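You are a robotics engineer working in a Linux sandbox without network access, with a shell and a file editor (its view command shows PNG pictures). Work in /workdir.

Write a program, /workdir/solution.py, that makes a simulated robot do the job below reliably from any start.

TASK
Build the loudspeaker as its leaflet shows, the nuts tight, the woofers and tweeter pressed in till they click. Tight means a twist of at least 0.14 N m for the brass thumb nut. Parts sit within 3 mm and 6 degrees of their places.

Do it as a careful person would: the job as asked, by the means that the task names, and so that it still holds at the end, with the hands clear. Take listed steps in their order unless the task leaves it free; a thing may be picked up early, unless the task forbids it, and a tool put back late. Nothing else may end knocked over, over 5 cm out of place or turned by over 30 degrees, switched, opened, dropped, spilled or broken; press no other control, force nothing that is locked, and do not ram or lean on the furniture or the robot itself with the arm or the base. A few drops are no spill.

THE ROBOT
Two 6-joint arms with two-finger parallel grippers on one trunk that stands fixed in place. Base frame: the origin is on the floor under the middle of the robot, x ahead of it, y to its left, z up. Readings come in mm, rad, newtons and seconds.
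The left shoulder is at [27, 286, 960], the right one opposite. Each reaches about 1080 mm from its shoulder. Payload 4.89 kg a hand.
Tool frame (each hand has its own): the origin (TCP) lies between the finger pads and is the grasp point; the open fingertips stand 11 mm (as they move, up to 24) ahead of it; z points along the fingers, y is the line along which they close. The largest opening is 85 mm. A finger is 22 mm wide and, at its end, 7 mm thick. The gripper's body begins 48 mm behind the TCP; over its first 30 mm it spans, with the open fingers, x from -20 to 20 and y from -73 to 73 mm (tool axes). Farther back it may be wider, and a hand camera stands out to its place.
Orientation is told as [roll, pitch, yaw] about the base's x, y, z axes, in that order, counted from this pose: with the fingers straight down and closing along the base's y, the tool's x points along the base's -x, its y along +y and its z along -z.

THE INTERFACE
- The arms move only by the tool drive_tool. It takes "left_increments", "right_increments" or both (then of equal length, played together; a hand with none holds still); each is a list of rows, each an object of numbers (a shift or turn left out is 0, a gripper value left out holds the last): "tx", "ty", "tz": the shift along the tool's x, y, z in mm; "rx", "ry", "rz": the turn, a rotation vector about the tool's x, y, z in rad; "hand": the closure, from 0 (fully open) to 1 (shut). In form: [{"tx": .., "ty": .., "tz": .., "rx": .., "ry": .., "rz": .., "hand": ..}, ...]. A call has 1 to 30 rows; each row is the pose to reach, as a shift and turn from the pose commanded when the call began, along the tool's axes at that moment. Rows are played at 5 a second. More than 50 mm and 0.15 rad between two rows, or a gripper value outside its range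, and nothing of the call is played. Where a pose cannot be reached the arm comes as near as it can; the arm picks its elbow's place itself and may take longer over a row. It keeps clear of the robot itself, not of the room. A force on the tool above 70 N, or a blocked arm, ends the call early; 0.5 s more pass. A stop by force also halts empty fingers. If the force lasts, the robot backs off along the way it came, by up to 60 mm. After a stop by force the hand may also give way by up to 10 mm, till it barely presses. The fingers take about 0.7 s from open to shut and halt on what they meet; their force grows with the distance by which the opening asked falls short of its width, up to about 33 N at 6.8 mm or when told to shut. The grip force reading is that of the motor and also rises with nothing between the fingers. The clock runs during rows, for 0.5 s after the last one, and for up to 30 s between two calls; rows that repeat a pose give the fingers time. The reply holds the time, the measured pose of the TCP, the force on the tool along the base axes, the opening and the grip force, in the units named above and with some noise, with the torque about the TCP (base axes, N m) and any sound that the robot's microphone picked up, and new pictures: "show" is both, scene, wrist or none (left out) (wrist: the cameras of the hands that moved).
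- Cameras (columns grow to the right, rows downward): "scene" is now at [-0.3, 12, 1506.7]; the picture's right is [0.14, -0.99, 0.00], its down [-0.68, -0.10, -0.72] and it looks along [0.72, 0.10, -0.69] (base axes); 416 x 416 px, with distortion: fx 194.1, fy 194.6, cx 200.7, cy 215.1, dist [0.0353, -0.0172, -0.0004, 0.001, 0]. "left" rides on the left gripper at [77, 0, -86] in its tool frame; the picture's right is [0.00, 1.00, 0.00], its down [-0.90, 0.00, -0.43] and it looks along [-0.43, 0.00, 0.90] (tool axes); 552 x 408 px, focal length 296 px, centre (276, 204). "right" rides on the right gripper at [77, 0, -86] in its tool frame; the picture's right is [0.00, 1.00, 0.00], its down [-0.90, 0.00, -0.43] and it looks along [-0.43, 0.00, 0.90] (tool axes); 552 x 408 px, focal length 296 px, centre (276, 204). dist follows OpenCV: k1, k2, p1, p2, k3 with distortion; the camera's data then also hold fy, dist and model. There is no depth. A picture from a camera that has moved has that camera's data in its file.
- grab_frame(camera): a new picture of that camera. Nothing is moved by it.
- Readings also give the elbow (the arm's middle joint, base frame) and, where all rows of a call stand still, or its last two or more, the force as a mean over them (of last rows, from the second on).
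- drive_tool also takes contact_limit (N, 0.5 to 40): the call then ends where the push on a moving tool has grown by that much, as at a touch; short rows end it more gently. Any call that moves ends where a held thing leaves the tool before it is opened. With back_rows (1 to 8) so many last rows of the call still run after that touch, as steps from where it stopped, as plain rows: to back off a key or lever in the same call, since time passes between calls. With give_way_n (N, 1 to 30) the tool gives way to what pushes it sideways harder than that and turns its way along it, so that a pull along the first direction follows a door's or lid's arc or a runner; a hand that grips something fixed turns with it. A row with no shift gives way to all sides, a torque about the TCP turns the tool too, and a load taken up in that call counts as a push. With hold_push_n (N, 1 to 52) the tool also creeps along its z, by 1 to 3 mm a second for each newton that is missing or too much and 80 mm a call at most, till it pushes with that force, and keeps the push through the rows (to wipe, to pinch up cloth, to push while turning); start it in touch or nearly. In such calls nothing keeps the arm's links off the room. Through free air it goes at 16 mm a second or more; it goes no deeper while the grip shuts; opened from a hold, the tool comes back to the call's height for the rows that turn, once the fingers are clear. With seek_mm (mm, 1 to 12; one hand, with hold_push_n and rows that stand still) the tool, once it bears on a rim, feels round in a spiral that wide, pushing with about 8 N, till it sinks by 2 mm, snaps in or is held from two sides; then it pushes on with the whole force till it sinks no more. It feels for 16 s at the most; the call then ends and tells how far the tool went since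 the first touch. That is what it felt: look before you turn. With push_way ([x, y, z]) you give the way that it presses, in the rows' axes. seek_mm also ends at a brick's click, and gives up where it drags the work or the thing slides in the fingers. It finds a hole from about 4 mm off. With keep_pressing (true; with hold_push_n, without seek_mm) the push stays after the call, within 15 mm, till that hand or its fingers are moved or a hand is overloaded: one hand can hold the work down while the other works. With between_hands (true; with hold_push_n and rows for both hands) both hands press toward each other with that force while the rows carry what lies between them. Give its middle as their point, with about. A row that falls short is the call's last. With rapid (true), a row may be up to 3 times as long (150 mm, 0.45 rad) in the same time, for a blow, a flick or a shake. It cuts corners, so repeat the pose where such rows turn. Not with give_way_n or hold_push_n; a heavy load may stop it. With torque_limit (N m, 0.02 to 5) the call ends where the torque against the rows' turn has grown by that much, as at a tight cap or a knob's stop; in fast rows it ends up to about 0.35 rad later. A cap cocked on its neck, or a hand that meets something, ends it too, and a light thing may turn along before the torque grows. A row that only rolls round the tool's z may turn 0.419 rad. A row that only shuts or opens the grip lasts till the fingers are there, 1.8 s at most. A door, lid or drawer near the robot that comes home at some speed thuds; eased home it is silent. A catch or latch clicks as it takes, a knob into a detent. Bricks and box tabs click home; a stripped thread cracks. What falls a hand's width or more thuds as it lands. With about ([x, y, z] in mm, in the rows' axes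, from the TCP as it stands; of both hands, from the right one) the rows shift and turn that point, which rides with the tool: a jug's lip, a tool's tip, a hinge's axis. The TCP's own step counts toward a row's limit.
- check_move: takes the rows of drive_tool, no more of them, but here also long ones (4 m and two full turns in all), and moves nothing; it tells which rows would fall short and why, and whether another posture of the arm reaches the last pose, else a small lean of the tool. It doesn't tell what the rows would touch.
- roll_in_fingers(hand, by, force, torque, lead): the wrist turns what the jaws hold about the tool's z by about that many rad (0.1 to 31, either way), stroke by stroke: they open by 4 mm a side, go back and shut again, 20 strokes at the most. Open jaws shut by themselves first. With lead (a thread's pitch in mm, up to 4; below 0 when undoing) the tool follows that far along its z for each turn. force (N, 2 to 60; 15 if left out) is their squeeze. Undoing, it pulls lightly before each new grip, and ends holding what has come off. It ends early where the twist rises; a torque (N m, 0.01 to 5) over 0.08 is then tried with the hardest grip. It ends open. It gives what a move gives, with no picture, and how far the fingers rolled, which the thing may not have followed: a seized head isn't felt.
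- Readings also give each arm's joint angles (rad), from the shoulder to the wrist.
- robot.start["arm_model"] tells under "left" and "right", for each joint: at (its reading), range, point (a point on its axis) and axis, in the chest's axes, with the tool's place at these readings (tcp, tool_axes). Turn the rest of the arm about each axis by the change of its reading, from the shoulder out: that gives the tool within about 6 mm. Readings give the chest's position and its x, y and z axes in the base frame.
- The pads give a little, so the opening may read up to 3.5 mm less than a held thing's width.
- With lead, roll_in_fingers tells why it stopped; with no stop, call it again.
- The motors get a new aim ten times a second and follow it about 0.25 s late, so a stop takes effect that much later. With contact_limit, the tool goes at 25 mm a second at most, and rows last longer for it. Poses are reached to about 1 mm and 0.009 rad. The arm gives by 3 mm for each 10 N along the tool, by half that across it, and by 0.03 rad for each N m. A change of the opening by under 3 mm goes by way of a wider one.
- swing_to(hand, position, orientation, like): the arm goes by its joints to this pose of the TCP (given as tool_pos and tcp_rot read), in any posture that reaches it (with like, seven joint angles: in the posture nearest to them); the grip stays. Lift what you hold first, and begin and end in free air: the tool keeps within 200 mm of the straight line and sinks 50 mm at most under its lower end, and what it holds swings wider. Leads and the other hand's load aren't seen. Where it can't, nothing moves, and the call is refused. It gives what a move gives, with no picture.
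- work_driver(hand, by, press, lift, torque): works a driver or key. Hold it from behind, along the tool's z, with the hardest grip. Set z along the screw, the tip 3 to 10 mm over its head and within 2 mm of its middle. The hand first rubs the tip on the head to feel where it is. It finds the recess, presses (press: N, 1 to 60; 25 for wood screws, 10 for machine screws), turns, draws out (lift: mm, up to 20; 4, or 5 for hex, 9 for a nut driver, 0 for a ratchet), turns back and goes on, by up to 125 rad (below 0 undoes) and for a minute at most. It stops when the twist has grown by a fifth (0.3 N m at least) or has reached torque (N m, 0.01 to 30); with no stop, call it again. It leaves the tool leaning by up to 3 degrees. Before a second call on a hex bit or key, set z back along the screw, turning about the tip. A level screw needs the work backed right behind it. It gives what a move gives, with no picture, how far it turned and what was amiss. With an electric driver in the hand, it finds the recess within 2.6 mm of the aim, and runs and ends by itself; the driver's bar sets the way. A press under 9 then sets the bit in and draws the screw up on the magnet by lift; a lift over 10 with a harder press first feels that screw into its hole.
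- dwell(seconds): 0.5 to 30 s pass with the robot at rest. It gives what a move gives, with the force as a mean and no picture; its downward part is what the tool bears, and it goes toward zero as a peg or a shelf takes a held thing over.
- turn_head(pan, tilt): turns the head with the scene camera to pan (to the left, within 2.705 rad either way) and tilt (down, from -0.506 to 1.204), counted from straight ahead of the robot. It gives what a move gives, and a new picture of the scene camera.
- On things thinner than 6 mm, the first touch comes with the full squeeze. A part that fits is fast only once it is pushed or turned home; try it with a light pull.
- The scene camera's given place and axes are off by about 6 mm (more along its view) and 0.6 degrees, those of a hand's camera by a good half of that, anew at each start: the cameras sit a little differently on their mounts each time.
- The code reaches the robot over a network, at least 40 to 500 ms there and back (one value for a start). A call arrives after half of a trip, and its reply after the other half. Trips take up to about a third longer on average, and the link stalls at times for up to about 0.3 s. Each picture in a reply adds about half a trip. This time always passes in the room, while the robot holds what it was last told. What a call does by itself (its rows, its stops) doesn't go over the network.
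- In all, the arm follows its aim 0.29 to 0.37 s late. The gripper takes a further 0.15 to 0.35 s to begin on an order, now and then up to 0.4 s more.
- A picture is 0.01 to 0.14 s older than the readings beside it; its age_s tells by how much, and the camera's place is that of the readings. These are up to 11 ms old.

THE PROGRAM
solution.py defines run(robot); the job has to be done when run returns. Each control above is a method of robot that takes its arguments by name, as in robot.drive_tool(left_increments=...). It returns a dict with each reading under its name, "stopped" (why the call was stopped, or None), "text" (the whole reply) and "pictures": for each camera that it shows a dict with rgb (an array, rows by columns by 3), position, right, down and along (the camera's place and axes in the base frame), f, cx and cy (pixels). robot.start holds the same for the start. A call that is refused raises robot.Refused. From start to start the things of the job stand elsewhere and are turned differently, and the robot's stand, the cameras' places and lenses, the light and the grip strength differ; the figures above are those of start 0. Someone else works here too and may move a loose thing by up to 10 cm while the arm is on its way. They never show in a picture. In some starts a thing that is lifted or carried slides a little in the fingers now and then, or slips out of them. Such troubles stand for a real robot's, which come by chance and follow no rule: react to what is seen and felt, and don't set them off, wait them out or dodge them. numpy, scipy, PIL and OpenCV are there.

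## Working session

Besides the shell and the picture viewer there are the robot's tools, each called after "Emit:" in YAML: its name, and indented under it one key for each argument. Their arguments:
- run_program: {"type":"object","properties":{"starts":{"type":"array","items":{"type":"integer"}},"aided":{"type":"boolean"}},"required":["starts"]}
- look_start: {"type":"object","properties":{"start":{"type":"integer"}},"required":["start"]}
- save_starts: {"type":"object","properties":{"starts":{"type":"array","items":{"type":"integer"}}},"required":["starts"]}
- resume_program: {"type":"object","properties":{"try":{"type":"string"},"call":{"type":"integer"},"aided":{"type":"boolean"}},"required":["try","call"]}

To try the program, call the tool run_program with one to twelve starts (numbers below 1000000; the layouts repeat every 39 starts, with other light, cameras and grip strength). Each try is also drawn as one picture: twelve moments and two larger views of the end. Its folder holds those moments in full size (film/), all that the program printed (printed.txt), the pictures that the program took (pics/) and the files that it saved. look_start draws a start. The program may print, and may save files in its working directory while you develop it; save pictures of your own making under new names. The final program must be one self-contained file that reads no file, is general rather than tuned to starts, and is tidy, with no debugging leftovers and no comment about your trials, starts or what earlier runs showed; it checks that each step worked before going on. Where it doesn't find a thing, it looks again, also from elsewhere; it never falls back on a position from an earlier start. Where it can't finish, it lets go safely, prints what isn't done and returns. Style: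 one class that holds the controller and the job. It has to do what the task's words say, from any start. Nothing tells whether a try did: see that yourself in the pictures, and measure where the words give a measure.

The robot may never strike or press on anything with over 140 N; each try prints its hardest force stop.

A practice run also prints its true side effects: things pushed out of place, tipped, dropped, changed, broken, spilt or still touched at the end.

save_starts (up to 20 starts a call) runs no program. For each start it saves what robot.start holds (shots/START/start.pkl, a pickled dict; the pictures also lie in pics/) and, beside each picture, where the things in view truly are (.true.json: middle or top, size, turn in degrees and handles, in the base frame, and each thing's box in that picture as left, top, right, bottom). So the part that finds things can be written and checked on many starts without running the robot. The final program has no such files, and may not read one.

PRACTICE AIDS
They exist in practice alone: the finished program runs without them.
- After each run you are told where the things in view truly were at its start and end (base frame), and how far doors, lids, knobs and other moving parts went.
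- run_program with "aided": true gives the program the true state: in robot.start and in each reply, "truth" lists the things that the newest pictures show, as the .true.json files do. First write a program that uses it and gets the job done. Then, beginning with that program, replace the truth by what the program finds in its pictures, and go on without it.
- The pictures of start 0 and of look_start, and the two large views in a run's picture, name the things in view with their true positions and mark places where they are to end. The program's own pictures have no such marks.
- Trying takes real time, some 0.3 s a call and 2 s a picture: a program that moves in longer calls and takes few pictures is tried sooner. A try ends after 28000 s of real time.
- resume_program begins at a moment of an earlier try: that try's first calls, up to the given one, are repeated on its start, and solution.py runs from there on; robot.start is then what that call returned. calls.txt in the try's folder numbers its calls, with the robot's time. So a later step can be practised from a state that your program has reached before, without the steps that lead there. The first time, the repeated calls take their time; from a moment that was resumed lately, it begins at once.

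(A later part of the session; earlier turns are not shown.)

```bash
cd /workdir; cat src/f_planning.py; cat dev/wrap.py dev/build.sh dev/ed.py dev/lib.py dev/show.py
```

```text
# ---------------------------------------------------------------- planning

def gap(a, b):
    """The least distance between two things, counted up to 15 mm."""
    least = 15.0
    for one, other in ((a, b), (b, a)):
        points = to_local(one.pose, points_of(other))
        points = points[np.all(np.abs(points - one.kind.middle) < one.kind.half + least, axis=1)]
        if len(points):
            least = min(least, *(solid_distance(solid, points).min() for solid in one.kind.solids))
    return least


def room_for(poses, width, things):
    """How near the gripper comes to any of the things on its way through some poses."""
    return min((gap(gripper_at(pose, width), thing) for pose in poses for thing in things), default=15.0)


def above_ground(thing, boards):
    return min([lowest(thing) - TABLE] + [gap(thing, board) for board in boards])


def backed_off(pose, distance):
    return shifted(pose, -distance * pose[1][:, 2])


def way_out(pose):
    """The poses through which the hand leaves a grip: back along its axis, then up."""
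    return [pose, backed_off(pose, HOVER / 2)] + [shifted(backed_off(pose, HOVER), rise * UP) for rise in (0, 25, 50)]


def cheapest(options, extra_cost):
    """The (cost, option) pair whose cost and extra cost add up to least. An infinite extra cost rules one out."""
    best_cost, best = math.inf, None
    for cost, option in sorted(options, key=lambda pair: pair[0]):
        if cost >= best_cost:
            break
        cost += extra_cost(option)
        if cost < best_cost:
            best_cost, best = cost, option
    return best


def crowding(room, least):
    """The cost of having little room."""
    return math.inf if room < least else max(0.0, 8.0 - room) / 4


def strain(hand, pose):
    """The cost of a tool pose for an arm. A small roll keeps the camera on the robot's side."""
    arm = arm_state(hand, pose)
    return 0.1 * arm.roll ** 2 + max(0.0, 25.0 - arm.spare) / 50 if reachable(hand, pose) else math.inf


def hold_of(grip, pitch=0.0):
    """The tool's pose in the frame of the thing that it grips."""
    rot = spin(grip.yaw) @ turn([0.0, pitch, 0.0]) @ FINGERS_DOWN
    return grip.centre + (grip.depth - tip_length(grip.width)) * rot[:, 2], rot


def seated(kind, cabinet, seat):
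    return thing_at(kind, compose(cabinet.pose, flat_pose(*seat)))


def seat_tools(hand, kind, hold, cabinet, seat):
    """The tool poses, each with its cost, in which a hand can bring a part to a seat."""
    edge = np.array([-np.sign(seat[0]) * kind.half[0], 0.0, 0.0])
    tipped = turn([0.0, -np.sign(seat[0]) * kind.lean, 0.0])
    pose = compose(seated(kind, cabinet, seat).pose, (edge - tipped @ edge, tipped))
    tools = [compose(pose, compose(flat_pose(0, 0, 0, yaw), hold)) for yaw in (ALL_ROUND if kind.round else ALONG_Y)]
    return [(strain(hand, tool), tool) for tool in tools
            if reachable(hand, tool) and reachable(hand, shifted(tool, (kind.entry + 10) * UP))]


def plan_grasp(hands, thing, obstacles, boards, serves):
    """The best way to take a part, or None. serves tells whether a hand with a hold could seat it at once."""
    options = []
    for hand, grip, pitch in itertools.product(hands, thing.kind.grips, PITCHES):
        tool = compose(thing.pose, hold_of(grip, pitch))
        tilt = tilt_of(tool[1] @ FINGERS_DOWN)
        if tilt > STEEPEST or not reachable(hand, tool) or not reachable(hand, backed_off(tool, HOVER)):
            continue
        direct = grip.fitting and pitch == 0 and tilt < 0.35 and serves(hand, hold_of(grip))
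        cost = strain(hand, tool) + 2 * abs(tool[1][2, 1]) + (0 if direct else 4 + 2 * math.hypot(tilt, pitch))
        options += [(cost + rise / 3 + (14 - play) / 12,
                     SimpleNamespace(hand=hand, tool=shifted(tool, rise * UP), width=grip.width,
                                     opening=grip.width + play, direct=direct))
                    for rise in (0.0, 1.5, 3.0) for play in (14, 8)]

    def extra_cost(grasp):
        if min(above_ground(gripper_at(grasp.tool, width), boards) for width in (grasp.width, grasp.opening)) < 0.8:
            return math.inf
        if room_for([grasp.tool], grasp.opening, [thing]) < 1.0:
            return math.inf
        return crowding(room_for(way_out(grasp.tool), grasp.opening, obstacles), 1.0)

    return cheapest(options, extra_cost)


def depth_on(table, places):
    """How far places lie behind the table's front edge."""
    return (places[..., :2] - table.pose[0][:2]) @ table.pose[1][:2, 0]


def free_spots(kind, table, boards, obstacles, keep_out):
    """Level places (x, y, z) with room for a part, and how much room each has."""
    places = plan_grid(middle_of(table), 600)[::4, ::4].reshape(-1, 2)
    radius = norm(kind.half[:1 if kind.round else 2])
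    off_boards = np.array([outside([board], places) for board in boards])
    room = np.min([outside([thing], places) for thing in obstacles] + [outside(keep_out, places)], axis=0) - radius
    free = ((outside([table], places) < -radius - 20) & (depth_on(table, places) < WORK_DEPTH - radius)
            & np.all(np.abs(off_boards) > radius + 6, axis=0) & (room > 18))
    levels = np.where(off_boards.min(0) < 0, TABLE + 2 * BOARD.half[2], TABLE)
    return np.column_stack([places, levels])[free], room[free]


def slid(pose, shift, swing, share=1.0):
    return pose[0] + share * np.append(shift, 0.0), spin(share * swing) @ pose[1]


def footprint_gaps(places, rot, points):
    """For each place of the cabinet, how far each point lies from its footprint."""
    off = np.abs((points[None, :, :2] - places[:, None]) @ rot[:2, :2]) - CABINET.half[:2]
    return np.linalg.norm(np.maximum(off, 0.0), axis=-1)


def reach_cost(hands, places, rot, parts):
    """For each place of the cabinet, about how many parts would have to change hands on their way to it."""
    cost = np.zeros(len(places))
    for kind in LEAFLET_ORDER:
        for seat in kind.seats:
            sites = np.column_stack([places, np.zeros(len(places))]) + rot @ seat
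            reached = np.array([within_reach(hand, sites) for hand in hands])
            cost += 50 * ~reached.any(0)
            for part in of_kind(parts, kind):
                centre = middle_of(part)
                taken = [hand is nearer_hand(hands, centre) or bool(within_reach(hand, centre, -25)) for hand in hands]
                cost += (20 if kind.stand else 1) / kind.count * ~reached[taken].any(0)
    return cost


def plan_slide(hands, cabinet, table, boards, parts):
    """Where the cabinet had best stand, how a hand slides it there, and which parts are in the way."""
    start, rot = cabinet.pose[0][:2], cabinet.pose[1]
    shifts = plan_grid((0, 0), 240)[::5, ::5].reshape(-1, 2)
    edges = np.vstack([points_of(board)[::3] for board in boards])
    edges = edges[np.linalg.norm(edges[:, :2] - start, axis=1) < 400]
    margin = min(8.0, footprint_gaps(start[None], rot, edges).min() - 0.5)
    middles = np.array([middle_of(part) for part in parts])
    berths = np.array([part.kind.radius + (12 if part.kind.round else 22) for part in parts])
    fixed = np.array([part.kind.stand is not None for part in parts])
    deepest = max(WORK_DEPTH, depth_on(table, points_of(cabinet)).max())
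    options = [(reach_cost(hands, start[None], rot, parts)[0], None)]
    for swing in np.arange(-10, 11) * 0.15:
        corners = CABINET.half[:2] * list(itertools.product(SIDES, SIDES)) @ (spin(swing) @ rot)[:2, :2].T
        depths = depth_on(table, start + shifts[:, None] + corners)
        ways = shifts[(depths.min(1) > 2) & (depths.max(1) < deepest)]
        blocking = np.zeros((len(ways), len(parts)), bool)
        for share in np.linspace(1.0, 0.125, 8):
            places, turned = start + share * ways, spin(share * swing) @ rot
            blocking |= (footprint_gaps(places, turned, middles) < berths) & ~fixed
            clear = footprint_gaps(places, turned, edges).min(1, initial=99) > max(margin * share, 0.1)
            ways, blocking = ways[clear], blocking[clear]
        costs = (reach_cost(hands, start + ways, spin(swing) @ rot, parts) + blocking.sum(1)
                 + 1.2 + np.linalg.norm(ways, axis=1) / 300 + abs(swing) / 2)
        options += [(cost, SimpleNamespace(shift=way, swing=swing, blocking=list(itertools.compress(parts, mask))))
                    for cost, way, mask in zip(costs, ways, blocking)]

    def extra_cost(slide):
        if slide is None:
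            return 0.0
        count = math.ceil(max(norm(slide.shift) / 10, abs(slide.swing) / 0.05, 1))
        slide.poses = [slid(cabinet.pose, slide.shift, slide.swing, k / count) for k in range(count + 1)]
        holds = [(max(strain(hand, compose(pose, hold_of(grip))) for pose in slide.poses) + norm(grip.centre[:2]) / 100,
                  (hand, hold_of(grip))) for hand in hands for grip in CABINET.grips]
        cost, (slide.hand, slide.hold) = min(holds, key=lambda pair: pair[0])
        return 0.0 if cost < math.inf else cost

    return cheapest(options, extra_cost)


# ================================================================ dev logging (not in the final file)
import pickle, time, traceback
np.set_printoptions(precision=2, suppress=True, linewidth=200)
NAME={'speaker cabinet':CABINET,'front baffle':BAFFLE,'cabinet brace':BRACE,'damping pad':PAD,'crossover board':CROSSOVER,'woofer':WOOFER,'tweeter':TWEETER,'brass thumb nut':NUT,'speaker parts board':BOARD,'speaker panel board':BOARD}
LOG=open('log.txt','w')
def log(*a): print(*a,file=LOG,flush=True)
def desc(t): return f"{t.kind.name[:5]}{middle_of(t).round(1)} y{math.degrees(yaw_of(t.pose[1])):.1f} T{math.degrees(tilt_of(t.pose[1])):.1f} m{t.match:.2f}"
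def short(a):
    if isinstance(a,SimpleNamespace) and hasattr(a,'pose'): return desc(a)
    if isinstance(a,SimpleNamespace): return getattr(a,'name','..')
    if isinstance(a,tuple) and len(a)==2 and getattr(a[1],'shape',0)==(3,3): return f"{a[0].round(1)} y{math.degrees(yaw_of(a[1]@FINGERS_DOWN)):.0f} T{math.degrees(tilt_of(a[1]@FINGERS_DOWN)):.0f}"
    if isinstance(a,(list,tuple)) and a and isinstance(a[0],SimpleNamespace): return '['+' '.join(short(x) for x in a[:2])+']'
    if callable(a): return ''
    return str(a)[:60]
class Dev(SpeakerBuilder):
    depth=0; calls=0; shots=None; truth=()
    def command(s,control,**kw):
        def wrapped(**kw):
            r=control(**kw); s.calls+=1; s.last=r
            if 'truth' in r and r.get('pictures'): s.truth=r['truth']
            heard=re.findall('heard: (.*)',r['text'])
            if r.get('stopped') or heard: log('  '*s.depth,f'#{s.calls} STOP',str(r.get('stopped'))[:110],heard or '',r.get(s.hand.name+'_tool_pos'),r.get(s.hand.name+'_force'),'w',r.get(s.hand.name+'_grip_width'))
            if 'lead' in kw: log('  '*s.depth,f'#{s.calls} ROLL',r[s.hand.name+'_tool_pos'],' '.join(l for l in r['text'].split('\n') if not re.match(r'(left|right|chest|head|t:)',l))[:400])
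            return r
        return super().command(wrapped,**kw)
    def shoot(s):
        p=super().shoot(); p.call=s.calls
        if s.shots is None: s.shots=[]
        shot=s.last['pictures'][s.hand.name]
        s.shots.append(dict(call=s.calls,shot={k:shot[k] for k in('rgb','f','cx','cy')},hand=s.hand.name,tool=p.tool,width=s.width,truth=s.truth,where=list(s.stack),
            load=s.load and (s.load.kind.name,s.load.hold,s.load.width),cabinet=s.cabinet and (s.cabinet.pose,s.cabinet.kind is CLOSED_CABINET),filled=[(k.name,z) for k,z in s.filled],loose=[(t.kind.name,t.pose) for t in s.loose]))
        return p
    def tr(s,t):
        k=CABINET if t.kind is CLOSED_CABINET else t.kind
        c=[u for u in s.truth if NAME.get(u['name']) is k]
        if not c: return ''
        u=min(c,key=lambda u:norm(u['centre']-middle_of(t)))
        return f" ERR{(middle_of(t)-u['centre']).round(1)} y{wrap(math.degrees(yaw_of(t.pose[1]))-u['yaw'],180)*(not k.round):.1f} T{u['tilt']}"
    def after(s,name,res,a):
        if name=='get_bearings':
            log('mounts',*[h.mount*[1,1,1,1e3,1e3,1e3] for h in s.hands])
            for t in [s.table,s.cabinet,*s.boards,*s.loose]: log('   ',desc(t))
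        if name=='inspect': return desc(res[0])+s.tr(res[0])
        if name=='track_cabinet': return desc(s.cabinet)+s.tr(s.cabinet)
        if name=='measure_load': t=s.carried(s.tool); return desc(t)+s.tr(t)
        if name=='pick': return f'{res} {s.hand.name} w{s.width} '+short(s.tool)
        if name=='lower': return f'{res} '+short(s.tool)
        if name=='take_stock': return 'missing '+' '.join(f'{k.name}{s.missing(k)}' for k in LEAFLET_ORDER if s.missing(k))
    def check_seat(s,kind,seat,pictures):
        t=seated(kind,s.cabinet,seat); log('  '*s.depth,'SEAT',desc(t),s.tr(t))
        return super().check_seat(kind,seat,pictures)
def traced(name):
    f=getattr(Dev,name)
    def g(s,*a,**k):
        t0=time.process_time(); quiet=name in('track_cabinet','measure_load','take_stock','lower','inspect')
        if not quiet: log('  '*s.depth+f"#{s.calls} t{s.readings['t']:.0f} {name}",*[short(x) for x in a])
        s.depth+=1; s.stack.append(name)
        try: r=f(s,*a,**k)
        except RuntimeError as e:
            log('  '*s.depth+f'#{s.calls} !! {name}: {e}'); raise
        finally: s.depth-=1; s.stack.pop()
        m=s.after(name,r,a)
        if m: log('  '*s.depth+f"#{s.calls} {name} -> {m} ({time.process_time()-t0:.1f}s)")
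        return r
    setattr(Dev,name,g)
for _n in 'get_bearings survey take_stock search inspect track_cabinet measure_load pick lower set_down place_cabinet slide_cabinet insert tighten press_home fit_next recover'.split():
    if hasattr(Dev,_n): traced(_n)
_fit=fit
def fit(thing,pictures,slack,*a,**k):
    r=_fit(thing,pictures,slack,*a,**k)
    if DEV.stack and DEV.stack[-1] in('measure_load','track_cabinet','pick','fit_next') and len(pictures)<4:
        log('  '*DEV.depth+f'  fit {r.kind.name[:5]} n{r.seen} m{r.match:.2f} d{(middle_of(r)-middle_of(thing)).round(1)} r{pose_gap(r.pose,thing.pose)[3:].round(3)}')
    return r
_plan_slide=plan_slide
def plan_slide(*a):
    t0=time.process_time(); r=_plan_slide(*a); log('  plan_slide',r and (r.shift,r.swing,r.hand.name,[desc(t) for t in r.blocking]),round(time.process_time()-t0,1)); return r
def run(robot):
    global DEV
    DEV=d=Dev(robot); d.stack=[]; t0=time.time()
    try: d.build()
    except Exception: print("CRASH", traceback.format_exc().splitlines()[-1]); log(traceback.format_exc())
    log('END calls',d.calls,'t',d.readings['t'],'real',round(time.time()-t0),'cpu',round(time.process_time()))
    pickle.dump(dict(shots=d.shots,hands=d.hands,table=d.table and d.table.pose,boards=[b.pose for b in d.boards],stands=[(t.kind.name,t.pose) for t in d.stands]),open('data.pkl','wb'))
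#!/bin/bash
# build.sh        -> solution.py with logging;  build.sh final -> the clean file
cd /workdir; cat src/*.py > solution.py; [ "$1" = final ] || cat dev/wrap.py >> solution.py
python -m py_compile solution.py && python -m pyflakes solution.py 2>/dev/null; wc -l solution.py
def sub(p,*pairs):
    p='/workdir/'+p; s=open(p).read()
    for a,b in zip(pairs[::2],pairs[1::2]):
        assert a in s,(p,a)
        s=s.replace(a,b)
    open(p,'w').write(s)
def between(p,a,b,new):
    p='/workdir/'+p; s=open(p).read(); i=s.index(a); j=s.index(b,i+1) if b else len(s)
    open(p,'w').write(s[:i]+new+s[j:])
import sys,time,glob,pickle,copy; sys.path.insert(0,'/workdir/dev')
for f in sorted(glob.glob('/workdir/src/*.py')): exec(compile(open(f).read(),f,'exec'))
from data import *; from mont import mont
np.set_printoptions(precision=2,suppress=True,linewidth=200)
NAME={'speaker cabinet':CABINET,'front baffle':BAFFLE,'cabinet brace':BRACE,'damping pad':PAD,'crossover board':CROSSOVER,'woofer':WOOFER,'tweeter':TWEETER,'brass thumb nut':NUT,'speaker parts board':BOARD,'speaker panel board':BOARD}
def mkhands(wall=flat_pose(0,2000,0)): return [hand_of('left',1,wall),hand_of('right',-1,wall)]
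def mkpic(p,hands):
    h=p['hand']; rd=p['rd']; tool=(np.array(rd[h+'_tool_pos'],float),Rotation.from_euler('xyz',rd[h+'_tcp_rot']).as_matrix()@FINGERS_DOWN)
    q=picture_of(p,hands[h=='right'],tool,rd[h+'_grip_width']); q.rgb=p['rgb']; q.tag=p.get('tag'); return q
def truth_things(P):
    T=[]
    for p in P:
        for t in p['truth']:
            if t['name'] not in NAME: continue
            k=NAME[t['name']]; c=np.array(t['centre'],float)
            if any(u.kind is k and norm(u.c-c)<8 for u in T): continue
            T.append(SimpleNamespace(kind=k,c=c,tilt=t['tilt'],t=t,pose=(c-k.middle,spin(math.radians(t['yaw'])))))
    return T
def draw(things,pic,scale=2,others=()):
    im=cv2.resize(pic.rgb[...,::-1],None,fx=scale,fy=scale,interpolation=cv2.INTER_CUBIC)
    for t in things:
        pts,_=seen_edges(t,pic,[o for o in list(things)+list(others) if o is not t])
        for u in (project(pic,to_world(t.pose,pts))+.5)*scale-.5: cv2.circle(im,tuple(np.round(u*16).astype(int)),int(8 if scale<4 else 16),(255,255,0),-1,cv2.LINE_AA,4)
    return im
def crop(im,pic,pt,half,scale):
    u=(project(pic,pt)+.5)*scale; return cv2.getRectSubPix(im,(2*half,2*half),tuple(map(float,u)))
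def loaded(s):
    cal=pickle.load(open('/workdir/dev/cal.pk','rb')); P=get(s); hands=mkhands()
    for h in hands: h.mount=cal[s][0][h.name]
    pics=[mkpic(p,hands) for p in P]
    for h in hands: h.grey=table_grey([p for p in pics if p.hand is h][:6])
    return P,pics
KINDS={k.name:k for k in (*LEAFLET_ORDER,BRACE.stand,BAFFLE.stand)}
def ran(d):
    """pictures of a logged run, by call number"""
    D=pickle.load(open(glob.glob(f'/workdir/runs/{d}*/data.pkl')[-1],'rb')); pics={}
    for s in D['shots']:
        p=picture_of(s['shot'],D['hands'][s['hand']=='right'],s['tool'],s['width']); p.rgb=s['shot']['rgb']; p.truth=s['truth']; p.where=s['where']; p.call=s['call']; p.width=s['width']
        p.cabinet=s['cabinet'] and thing_at(CLOSED_CABINET if s['cabinet'][1] else CABINET,s['cabinet'][0])
        p.fitted=[seated(KINDS[k],p.cabinet,z) for k,z in s['filled']]; p.loose=[thing_at(KINDS[k],q) for k,q in s['loose']]
        p.held=s['load'] and thing_at(KINDS[s['load'][0]],compose(s['tool'],inverse(s['load'][1])))
        if p.held: blank_out(p.clear,p,points_of(p.held))
        pics[s['call']]=p
    D['boards']=[thing_at(BOARD,b) for b in D['boards']]; D['stands']=[thing_at(KINDS[k],q) for k,q in D['stands']]; D['table']=D['table'] and thing_at(TABLE_TOP,D['table'])
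    return SimpleNamespace(**D),pics
def report(t,T):
    u=min([u for u in T if u.kind is t.kind],key=lambda u:norm(u.c-middle_of(t)),default=None)
    if u is None: return f"{t.kind.name[:3]} ?? m{t.match:.2f}",9
    e=norm((u.c-middle_of(t))[:2 if t.kind is BOARD else 3]); ti=math.degrees(tilt_of(t.pose[1])); dy=0 if t.kind.round else math.degrees(wrap(yaw_of(t.pose[1])-yaw_of(u.pose[1]),math.pi))
    bad=e>2.5 or abs(ti-u.tilt)>6 or abs(dy)>4
    return f"{'**' if bad else ''}{t.kind.name[:3]} m{t.match:.2f}"+(f" e{e:.1f} T{ti:.0f}/{u.tilt} y{dy:.0f}" if bad or u.tilt else ''),bad
from lib import *
# show.py run calls... : pictures with the program's beliefs drawn in
D,P=ran(sys.argv[1]); ims=[]; calls=[int(a) for a in sys.argv[2:] if a[0]!='-']; raw='-r' in sys.argv
for c in calls:
    p=P[c]; im=draw([] if raw else [t for t in [p.cabinet,*p.fitted,*p.loose] if t],p,1)
    if p.held and not raw:
        q=changed(p,clear=np.ones_like(p.clear)); pts,_=seen_edges(p.held,q,[gripper_at(p.tool,p.width,False)])
        for u in project(p,to_world(p.held.pose,pts)): cv2.circle(im,tuple(np.round(u*16).astype(int)),8,(0,0,255),-1,cv2.LINE_AA,4)
    ims.append(im)
mont(ims,min(3,len(ims)),'/workdir/v/a.png',labels=calls)
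```

```bash
cd /workdir; sed -n 1,290p src/g_builder.py
```

```text
# ---------------------------------------------------------------- the job

class SpeakerBuilder:
    """Drives the robot through the job. One hand works while the other is parked.

    A step that goes wrong raises RuntimeError; persist then clears the hand, looks round and tries anew.
    """

    def __init__(self, robot):
        self.robot = robot
        self.readings = dict(robot.start)
        self.facing = robot.start["head pan, tilt"][0]
        self.sounds = []
        wall = compose(flat_pose(0, 0, 0, self.facing), flat_pose(0, 560, 0))
        self.hands = [hand_of("left", 1, wall), hand_of("right", -1, wall)]
        self.hand = self.hands[1]
        self.load = None
        self.cabinet = self.table = None
        self.boards, self.stands, self.loose = [], [], []
        self.filled = []

    # ------------------------------------------------------------ what is known

    @property
    def tool(self):
        rot = Rotation.from_euler("xyz", self.readings[f"{self.hand.name}_tcp_rot"]).as_matrix()
        return np.array(self.readings[f"{self.hand.name}_tool_pos"], float), rot @ FINGERS_DOWN

    @property
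    def width(self):
        return self.readings[f"{self.hand.name}_grip_width"]

    def carried(self, tool):
        """The load as it is with the tool in a pose."""
        return thing_at(self.load.kind, compose(tool, inverse(self.load.hold)))

    def fitted(self):
        return [seated(kind, self.cabinet, seat) for kind, seat in self.filled]

    def hands_in_turn(self):
        return [self.hand, *without(self.hands, self.hand)]

    def empty_seats(self, kind):
        return [seat for seat in kind.seats if all(seat is not other for _, other in self.filled)]

    def missing(self, kind):
        """How many parts of a kind are neither fitted nor known to lie somewhere."""
        return len(self.empty_seats(kind)) - len(of_kind(self.loose, kind))

    def obstacles(self, but=None):
        return without([self.cabinet, *self.fitted(), *self.loose, *self.stands], but)

    # ------------------------------------------------------------ moving

    def command(self, control, **arguments):
        try:
            reply = control(**arguments)
        except self.robot.Refused as refusal:
            raise RuntimeError(f"the robot refused: {refusal}") from refusal
        self.readings.update(reply)
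        self.sounds += re.findall("snap|pop", " ".join(re.findall("heard: (.*)", reply["text"])))
        if self.load and self.width < self.load.width - 3.5:
            name, self.load = self.load.kind.name, None
            raise RuntimeError(f"the {name} slipped out of the fingers")
        return reply

    def play(self, rows, **options):
        return self.command(self.robot.drive_tool, **{f"{self.hand.name}_increments": rows}, **options)["stopped"]

    def drive(self, poses, **options):
        """Takes the tool through some poses, and tells why it stopped early, if it did."""
        for first in range(0, len(poses), 24):
            here = inverse(self.tool)
            stopped = self.play([row_of(compose(here, pose)) for pose in poses[first:first + 24]], **options)
            if stopped:
                return stopped
        return None

    def follow(self, poses, exact=False):
        """A move through free air. An exact one is corrected until the readings agree with its last pose."""
        stopped = self.drive(poses + poses[-1:])
        for _ in range(3 if exact else 0):
            error = pose_gap(self.tool, poses[-1])
            if stopped or norm(error[:3]) > 8 or (norm(error[:3]) < 0.3 and norm(error[3:]) < 0.003):
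                break
            stopped = self.drive(poses[-1:] * 2)
        if stopped or norm(self.tool[0] - poses[-1][0]) > 8:
            raise RuntimeError(f"the {self.hand.name} arm did not get where it was sent ({stopped})")

    def move(self, goal, step=12.0, exact=False):
        self.follow(route(self.hand, self.tool, goal, step), exact)

    def feel(self, goal, limit, step=2.5):
        """Creeps toward a pose until the push has grown by limit."""
        self.drive(route(self.hand, self.tool, goal, step) + [goal], contact_limit=limit)

    def set_width(self, width):
        self.play([{"hand": float(np.clip(1 - width / OPEN, 0, 1))}] * 2)

    def headroom(self, pose):
        """How far the hand and its load are above the height at which they pass over everything."""
        things = [gripper_at(pose, 0)] + ([self.carried(pose)] if self.load else [])
        return min(map(lowest, things)) - CLEAR_HEIGHT

    def raised(self, pose):
        return pulled_in(self.hand, shifted(pose, max(0.0, -self.headroom(pose)) * UP))

    def travel(self, goal, exact=False):
        """Goes up, across and down to a pose."""
        start, end = self.raised(self.tool), self.raised(goal)
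        across = [self.raised(pose) for pose in route(self.hand, start, end, 36)]
        self.follow(route(self.hand, self.tool, start, 24) + across + route(self.hand, end, goal, 24), exact)

    def withdraw(self, distance=HOVER):
        tool = self.tool
        self.follow([pulled_in(self.hand, backed_off(tool, back)) if back > 15 else backed_off(tool, back)
                     for back in (3, *np.linspace(8, distance, math.ceil(distance / 12)))])

    def park(self):
        bearing = self.facing - 0.2 if self.hand.side > 0 else -0.1
        self.travel((self.hand.shoulder + spin(bearing) @ (370, 0, 140), FINGERS_DOWN))

    def use(self, hand):
        if hand is not self.hand:
            self.park()
            self.hand = hand

    # ------------------------------------------------------------ looking

    def shoot(self):
        shot = self.command(self.robot.grab_frame, camera=self.hand.name)["pictures"][self.hand.name]
        picture = picture_of(shot, self.hand, self.tool, self.width)
        if self.load:
            blank_out(picture.clear, picture, points_of(self.carried(self.tool)))
        return picture

    def look(self, target, distance, swings=(-0.8, 0.8), lean=0.45):
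        """Pictures of a place, one for each swing from the arm's own heading, as near to that as the arm gets."""
        def barred(view):
            pose = viewing_pose(target, *view)
            return 0.0 if reachable(self.hand, pose, 10) and self.headroom(pose) >= 0 else math.inf

        if not self.load and self.width < OPEN - 2:
            self.set_width(OPEN)
        pictures = []
        for swing in swings:
            heading = heading_to(self.hand, target) + swing
            view = cheapest([(abs(aside) + 2 * abs(tip - lean) + back / 150, (distance + back, heading + aside, tip))
                             for aside in np.arange(-6, 7) * 0.2 for tip in np.arange(0.05, 1.0, 0.1)
                             for back in (0, 30, 60, 120, 200, 300)], barred)
            if view:
                self.travel(viewing_pose(target, *view))
                pictures.append(self.shoot())
        return pictures

    def survey(self, variant):
        """Pictures of the whole table. Each variant takes them from other places."""
        aside, swing = ((0.0, 0.0), (0.14, 0.9), (-0.14, -0.9))[variant]
        bearings = self.facing + aside + np.linspace(0.52, -0.6, 5)
        sites = [spin(bearing) @ [distance, 0, TABLE]
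                 for distance, ring_order in ((690, bearings), (950, bearings[::-1])) for bearing in ring_order]
        pictures = []
        for hand in self.hands_in_turn():
            for site in (site for site in sites if nearer_hand(self.hands, site) is hand):
                self.use(hand)
                pictures += self.look(site, 390, [swing], 0.35)
        return pictures

    def calibrate(self, pictures):
        """Learns each camera's colour cast and how it sits on its mount, from its fingers and the things found."""
        sightings = []
        for hand in self.hands:
            own = [picture for picture in pictures if picture.hand is hand]
            if own:
                hand.grey = table_grey(own)
                mean = changed(own[0], tool=AT_REST, clear=np.ones_like(own[0].clear),
                               smooth=np.mean([picture.smooth for picture in own], axis=0))
                fingers = thing_at(OPEN_FINGERS, AT_REST)
                hand.mount[:3] -= fit(fingers, [mean], [5, 5, 5, 1e-4, 1e-4, 1e-4]).pose[0] @ CAMERA_AXES
                sightings.append((fingers, np.array([0.1, 0.05, 0.2, 1e-4, 1e-4, 1e-4]), views_of(fingers, [mean], ())))
        things = [self.cabinet, *self.loose] if self.cabinet else []
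        for reaches in ((6, 6, 5, 5, 4, 4), (3, 3, 2, 2, 2, 2)) if things else ():
            calibrate(sightings + [(thing, level_slack(9, 0.1), views_of(thing, pictures, without(things, thing)))
                                   for thing in things if is_level(thing) and thing.kind is not PAD], self.hands, reaches)

    def get_bearings(self):
        """Finds the cabinet, the two boards and the loose parts."""
        self.use(self.hands[0])
        pictures = []
        for variant in range(3):
            pictures += self.survey(variant)
            if not self.cabinet:
                self.calibrate(pictures)
                found = find(CABINET, pictures, region_round(spin(self.facing) @ [830, 0, 0], 480), [], 1)
                if not found:
                    continue
                self.cabinet = found[0]
                for hand in self.hands_in_turn():
                    self.use(hand)
                    pictures += self.look(middle_of(self.cabinet), 270, (-1.0, 1.0))
                self.calibrate(pictures)
            centre = self.cabinet.pose[0]
            self.loose += find(BAFFLE, pictures, region_round(centre, 690), self.obstacles(), self.missing(BAFFLE))
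            self.boards = find(BOARD, pictures, region_round(centre, 690, self.cabinet, 380), self.obstacles(), 2)
            self.table = len(self.boards) == 2 and find_table(self.boards, pictures, self.obstacles())
            if self.table:
                for hand in self.hands:
                    hand.wall = compose(self.table.pose, flat_pose(0, TABLE_TOP.half[1], 0))
                self.take_stock(pictures, centre, 690)
                self.calibrate(pictures)
                if variant or not any(map(self.missing, LEAFLET_ORDER)):
                    self.stands = [thing_at(part.kind.stand, part.pose) for part in self.loose if part.kind.stand]
                    return
        raise RuntimeError("the cabinet and the boards with its parts were not found")

    def take_stock(self, pictures, centre, half):
        """Forgets the loose parts that new pictures do not bear out, and finds missing ones round a place."""
        for part in self.loose:
            check = refit(part, pictures, self.obstacles(part))
            if check.seen > 50 and check.match < 0.3:
                self.loose = without(self.loose, part)
        around = region_round(centre, half, self.table, -5)
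        within = region_round(centre, half, self.cabinet)
        levels = (12, 74) if self.cabinet.kind is CABINET else (83,)
        for kind in SEARCH_ORDER:
            self.loose += find(kind, pictures, around, [self.cabinet, *self.loose], self.missing(kind),
                               self.boards + self.stands)
        for kind, level in itertools.product(SEARCH_ORDER, levels):
            self.loose += find(kind, pictures, within, self.fitted() + self.loose, self.missing(kind),
                               [self.cabinet], TABLE + level)

    def search(self, kind):
        """Looks the table over until a part of a kind turns up."""
        for variant in range(3):
            pictures = self.survey(variant)
            self.track_cabinet(pictures)
            self.take_stock(pictures, self.cabinet.pose[0], 690)
            if of_kind(self.loose, kind):
                return
        raise RuntimeError(f"no {kind.name} is to be seen")

    def inspect(self, part):
        """Finds a part anew from near by, also if it was moved. Gives it with the pictures that show it."""
        for _ in range(3):
            centre, kind = middle_of(part), part.kind
            self.use(nearer_hand(self.hands, centre))
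            pictures = self.look(centre, 215 + kind.radius / 2)
            known = self.loose = without(self.loose, part)
            self.loose = list(known)
            self.take_stock(pictures, centre, 3 * round((130 + kind.radius) / 3))
            found = [new for new in of_kind(self.loose, kind) if all(new is not old for old in known)]
            if not found:
                break
            part = min(found, key=lambda new: norm(middle_of(new) - centre))
            if norm(middle_of(part) - centre) < 30:
                return part, pictures
        raise RuntimeError(f"the {part.kind.name} is not where it was")

    def track_cabinet(self, pictures):
        """Fits the cabinet to new pictures, and looks for it if they do not show it where it stood."""
        found = refit(self.cabinet, pictures, self.fitted() + self.loose, 3.0)
        for distance, swings in ((380, (-0.6, 0.6)), (480, (-1.2, 0.0, 1.2))):
            if found.match > LEAST_MATCH:
                break
            pictures = self.look(middle_of(self.cabinet), distance, swings)
            found = (find(self.cabinet.kind, pictures, region_round(self.cabinet.pose[0], 330), [], 1) or [found])[0]
        if found.match < LEAST_MATCH:
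            raise RuntimeError("the cabinet is not to be seen")
        old = yaw_of(self.cabinet.pose[1])
        self.cabinet.pose = flat_pose(*found.pose[0][:2], TABLE, old + wrap(yaw_of(found.pose[1]) - old, math.pi))

    def peek(self, rot):
        """Updates the cabinet's pose from straight above, looking past the fingers. Gives the picture."""
        rot = spin(yaw_of(rot @ FINGERS_DOWN)) @ FINGERS_DOWN
        for _ in range(3):
            before = self.cabinet.pose
            self.travel(self.raised((before[0] + 190 * UP - 50 * rot[:, 0], rot)))
            picture = self.shoot()
            self.track_cabinet([picture])
            if norm(self.cabinet.pose[0] - before[0]) < 10:
                break
        return picture

    def measure_load(self):
        """Sees whether the load has slid in the fingers, and takes that into account."""
        picture, tool = self.shoot(), self.tool
        picture.clear[:] = 1.0
        held, fingers = self.carried(tool), [gripper_at(tool, self.load.width, whole=False)]
```

```bash
cd /workdir; sed -n 291,560p src/g_builder.py
```

```text
        still = fit(held, [picture], [0.3, 0.1, 0.3, 0.003, 0.01, 0.003], fingers, tool[1], wide=False)
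        slid = fit(held, [picture], [3.0, 0.1, 3.0, 0.003, 0.1, 0.003], fingers, tool[1])
        if slid.match > max(LEAST_MATCH, still.match + 0.08):
            self.load.hold = compose(inverse(slid.pose), tool)

    # ------------------------------------------------------------ handling

    def pick(self, part, serves):
        """Takes a part up. Tells whether the grip suits the seat, as judged by serves."""
        for _ in range(3):
            part, pictures = self.inspect(part)
            others = self.obstacles(part)
            grasp = plan_grasp(self.hands, part, others, self.boards, serves)
            if not grasp:
                raise RuntimeError(f"there is no way to grip the {part.kind.name}")
            hold = compose(inverse(part.pose), grasp.tool)
            self.use(grasp.hand)
            self.set_width(grasp.opening)
            self.travel(backed_off(grasp.tool, HOVER))
            pictures.append(self.shoot())
            check = refit(part, pictures[-1:], others, 0.8)
            if check.match > 0.35 and norm(middle_of(check) - middle_of(part)) < 2.5:
                break
        else:
            raise RuntimeError(f"the {part.kind.name} does not stay where it is seen")
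        part.pose = refit(part, pictures, others, 0.8).pose
        tool = compose(part.pose, hold)
        self.move(backed_off(tool, HOVER - 5), exact=True)
        self.feel(tool, 3.0, 4.0)
        if norm(self.tool[0] - tool[0]) > 2.5:
            raise RuntimeError(f"the fingers met something on their way to the {part.kind.name}")
        self.set_width(0)
        if not -3.5 < self.width - grasp.width < 2.5:
            raise RuntimeError(f"the fingers did not close on the {part.kind.name} as they should")
        self.loose = without(self.loose, part)
        self.load = SimpleNamespace(kind=part.kind, width=self.width, hold=compose(inverse(part.pose), self.tool))
        rise = max(25.0, TABLE + 80 - lowest(part)) if outside([self.cabinet], middle_of(part)) < 0 else 25.0
        self.follow([pulled_in(self.hand, shifted(self.tool, z * UP)) if z > 15 else shifted(self.tool, z * UP)
                     for z in (2, 5, *np.arange(10, rise + 8, 8))])
        return grasp.direct

    def lower(self, goal, entry, proud=0.0):
        """Lowers the load to a pose of the tool, with small nudges where it catches. Tells whether it got there."""
        height = entry + 6
        for nudge in NUDGES:
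            aim = shifted(goal, self.carried(goal).pose[1] @ nudge)
            self.move(shifted(aim, height * UP), exact=True)
            self.feel(shifted(aim, (proud - 3) * UP), 3.5)
            height = self.tool[0][2] - goal[0][2]
            if height < proud + 2.5:
                return True
            height += 2.5
        self.move(shifted(self.tool, (entry + 8 - height) * UP), 6.0)
        return False

    def release(self, play=10.0):
        load, self.load = self.load, None
        self.set_width(load.width + play)

    def resting_tool(self, serves, keep_out):
        """The tool's pose that stands the load upright on its stand or a free spot, where it can be taken as serves asks."""
        kind, hold, obstacles = self.load.kind, self.load.hold, self.obstacles()

        def tool_for(poses):
            tools = [compose(pose, hold) for pose in poses]
            return cheapest([(strain(self.hand, tool), tool) for tool in tools if reachable(self.hand, backed_off(tool, HOVER))],
                            lambda tool: crowding(room_for(way_out(tool), self.load.width + 10, obstacles), 1.0))

        def unfit(spot):
            tool = tool_for([flat_pose(*spot, yaw) for yaw in ALL_ROUND])
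            grasp = tool and plan_grasp(self.hands, self.carried(tool), obstacles, self.boards, serves)
            return math.inf if not grasp else 0.0 if grasp.direct or not takers else 1.0

        if kind.stand:
            empty = [stand for stand in of_kind(self.stands, kind.stand)
                     if all(norm(part.pose[0] - stand.pose[0]) > 30 for part in self.loose)]
            return tool_for([compose(stand.pose, flat_pose(0, 0, 0, yaw)) for stand in empty for yaw in ALONG_Y])
        takers = [hand for hand in self.hands if serves(hand, hold_of(kind.grips[0]))]
        spots, room = free_spots(kind, self.table, self.boards, obstacles, [self.cabinet, *keep_out])
        costs = (np.maximum(0, 60 - room) / 25 + np.linalg.norm(spots - self.cabinet.pose[0], axis=1) / 250
                 + 2 * ~within_reach(self.hand, spots, -15)
                 + 9 * ~np.any([within_reach(hand, spots) for hand in takers or self.hands], axis=0))
        spot = cheapest(zip(costs, spots), unfit)
        return None if spot is None else tool_for([flat_pose(*spot, yaw) for yaw in ALL_ROUND])

    def set_down(self, serves, keep_out=()):
        """Stands the load upright where it is easy to take again."""
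        self.travel(self.raised(self.tool))
        self.measure_load()
        goal = self.resting_tool(serves, keep_out)
        if not goal:
            raise RuntimeError(f"there is no room to set the {self.load.kind.name} down")
        self.travel(pulled_in(self.hand, shifted(goal, 22 * UP)))
        if not self.lower(goal, 14, 0.0 if self.load.kind.stand else -1.0) and self.tool[0][2] > goal[0][2] + 30:
            raise RuntimeError(f"the {self.load.kind.name} could not be set down")
        self.loose.append(self.carried(goal))
        self.release()
        self.withdraw()

    # ------------------------------------------------------------ the steps

    def place_cabinet(self):
        """Slides the cabinet to where the hands reach its seats, clearing its way first."""
        for _ in range(8):
            self.use(nearer_hand(self.hands, self.cabinet.pose[0]))
            pictures = self.look(middle_of(self.cabinet), 330, (-0.5, 0.5))
            self.track_cabinet(pictures)
            self.take_stock(pictures, self.cabinet.pose[0], 300)
            slide = plan_slide(self.hands, self.cabinet, self.table, self.boards, self.loose)
            if not slide:
                return
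            for part in slide.blocking:
                self.pick(part, lambda hand, hold: True)
                self.set_down(lambda hand, hold: True, [thing_at(CABINET, pose) for pose in slide.poses])
            if not slide.blocking:
                self.slide_cabinet(slide)
        raise RuntimeError("the cabinet could not be brought within reach")

    def slide_cabinet(self, slide):
        self.use(slide.hand)
        self.set_width(28)
        self.travel(shifted(compose(self.cabinet.pose, slide.hold), HOVER * UP))
        self.track_cabinet([self.shoot()])
        if norm(self.cabinet.pose[0] - slide.poses[0][0]) > 4:
            return
        tool = compose(self.cabinet.pose, slide.hold)
        self.move(shifted(tool, 30 * UP), exact=True)
        self.feel(tool, 3.0, 4.0)
        if norm(self.tool[0] - tool[0]) > 2.5:
            raise RuntimeError("the fingers met something on their way to the cabinet's wall")
        self.set_width(0)
        if not 8 < self.width < 15:
            raise RuntimeError("the fingers did not close on the cabinet's wall")
        try:
            self.follow([compose(pose, slide.hold) for pose in slide.poses])
        finally:
            pose = compose(self.tool, inverse(slide.hold))
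            self.cabinet.pose = flat_pose(*pose[0][:2], TABLE, yaw_of(pose[1]))
        self.set_width(28)
        self.withdraw()

    def fetch(self, kind):
        """Takes up a part of a kind in a grip that suits one of its empty seats, and gives that seat."""
        def effort(pair):
            centre, site = middle_of(pair[0]), to_world(self.cabinet.pose, pair[1])
            hands = [hand for hand in self.hands if within_reach(hand, site)]
            return not any(within_reach(hand, centre, -25) for hand in hands), len(hands), norm(centre - site)

        def serves(hand, hold):
            return bool(seat_tools(hand, kind, hold, self.cabinet, seat))

        for _ in range(4):
            if not of_kind(self.loose, kind):
                self.search(kind)
            part, seat = min(itertools.product(of_kind(self.loose, kind), self.empty_seats(kind)), key=effort)
            if self.pick(part, serves):
                return seat
            self.set_down(serves)
        raise RuntimeError(f"no grip on a {kind.name} suits its seat")

    def seat_tool(self, seat):
        """The best pose of the tool with the load at a seat."""
        others = [self.cabinet, *self.fitted()]
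        tools = seat_tools(self.hand, self.load.kind, self.load.hold, self.cabinet, seat)
        goal = cheapest([(cost + norm(turn_vector(tool[1] @ self.tool[1].T)) / 8, tool) for cost, tool in tools],
                        lambda tool: crowding(room_for([backed_off(tool, 3)], self.load.width + 8, others), 0.0))
        if not goal:
            raise RuntimeError(f"the {self.load.kind.name} cannot be brought to its seat as it is held")
        return goal

    def insert(self, seat):
        kind = self.load.kind
        for _ in range(2):
            self.peek(self.seat_tool(seat)[1])
            self.travel(shifted(self.seat_tool(seat), (kind.entry + 10) * UP))
            self.measure_load()
            if self.lower(self.seat_tool(seat), kind.entry, kind.proud):
                return
        raise RuntimeError(f"the {kind.name} does not go into its seat")

    def tighten(self, seat):
        """Spins the nut that rests on a stud down until it is tight."""
        tight = compose(seated(NUT, self.cabinet, seat).pose, hold_of(NUT.grips[0]))[0]
        self.move((tight + NUT.proud * UP, spin(yaw_of(self.tool[1] @ FINGERS_DOWN)) @ FINGERS_DOWN), exact=True)
        for _ in range(8):
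            reply = self.command(self.robot.roll_in_fingers, hand=self.hand.name, by=31, torque=NUT_TORQUE, lead=NUT_PITCH)
            if "rose to the torque" in reply["text"]:
                return
        raise RuntimeError("the thumb nut does not get tight")

    def press_home(self, kind, seat):
        """Presses on a driver's rim with both fingertips until its catch has taken."""
        opening, height = kind.rim
        rim = to_world(seated(kind, self.cabinet, seat).pose, (0, 0, height))
        above = (rim + (tip_length(opening) + 7) * UP, spin(yaw_of(self.tool[1] @ FINGERS_DOWN)) @ FINGERS_DOWN)
        self.move(above, 5.0, exact=True)
        self.set_width(opening)
        for force in (11, 14, 18, 24):
            if self.sounds[-1:] == ["snap"]:
                return
            self.feel(shifted(above, -11 * UP), 1.5, 1.0)
            self.play([{}] * 10, hold_push_n=force)
            self.move(above, 5.0)
        if self.sounds[-1:] != ["snap"]:
            raise RuntimeError(f"the {kind.name} does not click in")

    def fit_next(self, kind):
        """Fits one part of a kind, and checks that it sits as it should."""
        seat = self.fetch(kind)
        self.sounds = []
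        self.insert(seat)
        self.release(7.0 if kind.lean else 10.0)
        if kind is NUT:
            self.tighten(seat)
        if kind.rim:
            self.press_home(kind, seat)
        self.withdraw(max(kind.entry, 25))
        if kind is BAFFLE:
            self.cabinet.kind = CLOSED_CABINET
        self.set_width(OPEN)
        picture = self.peek(self.tool[1])
        self.check_seat(kind, seat, [picture])
        self.filled.append((kind, seat))

    def check_seat(self, kind, seat, pictures):
        pass

    def recover(self):
        """Frees the hand after a setback, and looks at the place where it happened."""
        place = np.append(self.tool[0][:2], TABLE + 20)
        if not self.load:
            self.set_width(self.width + 8)
        if self.headroom(self.tool) < 0:
            self.withdraw(min(70.0, 10 - self.headroom(self.tool)))
        if self.load:
            self.set_down(lambda hand, hold: True)
        pictures = self.look(place, 340)
        self.track_cabinet(pictures)
        self.take_stock(pictures, place, 270)

    def persist(self, step, *arguments):
        """Does a step, trying anew after each of the first few setbacks."""
        for attempt in range(6):
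            try:
                if attempt:
                    self.recover()
                return step(*arguments)
            except RuntimeError as setback:
                print(f"Setback: {setback}.")
        raise RuntimeError("too many setbacks")

    def build(self):
        try:
            self.get_bearings()
            self.persist(self.place_cabinet)
            for kind in LEAFLET_ORDER:
                while self.empty_seats(kind):
                    self.persist(self.fit_next, kind)
            print("The loudspeaker is built.")
        except RuntimeError as failure:
            undone = [f"{len(self.empty_seats(kind))} x {kind.name}" for kind in LEAFLET_ORDER if self.empty_seats(kind)]
            print(f"Gave up: {failure}. Not fitted: {', '.join(undone)}.")
        self.park()


def run(robot):
    SpeakerBuilder(robot).build()
```

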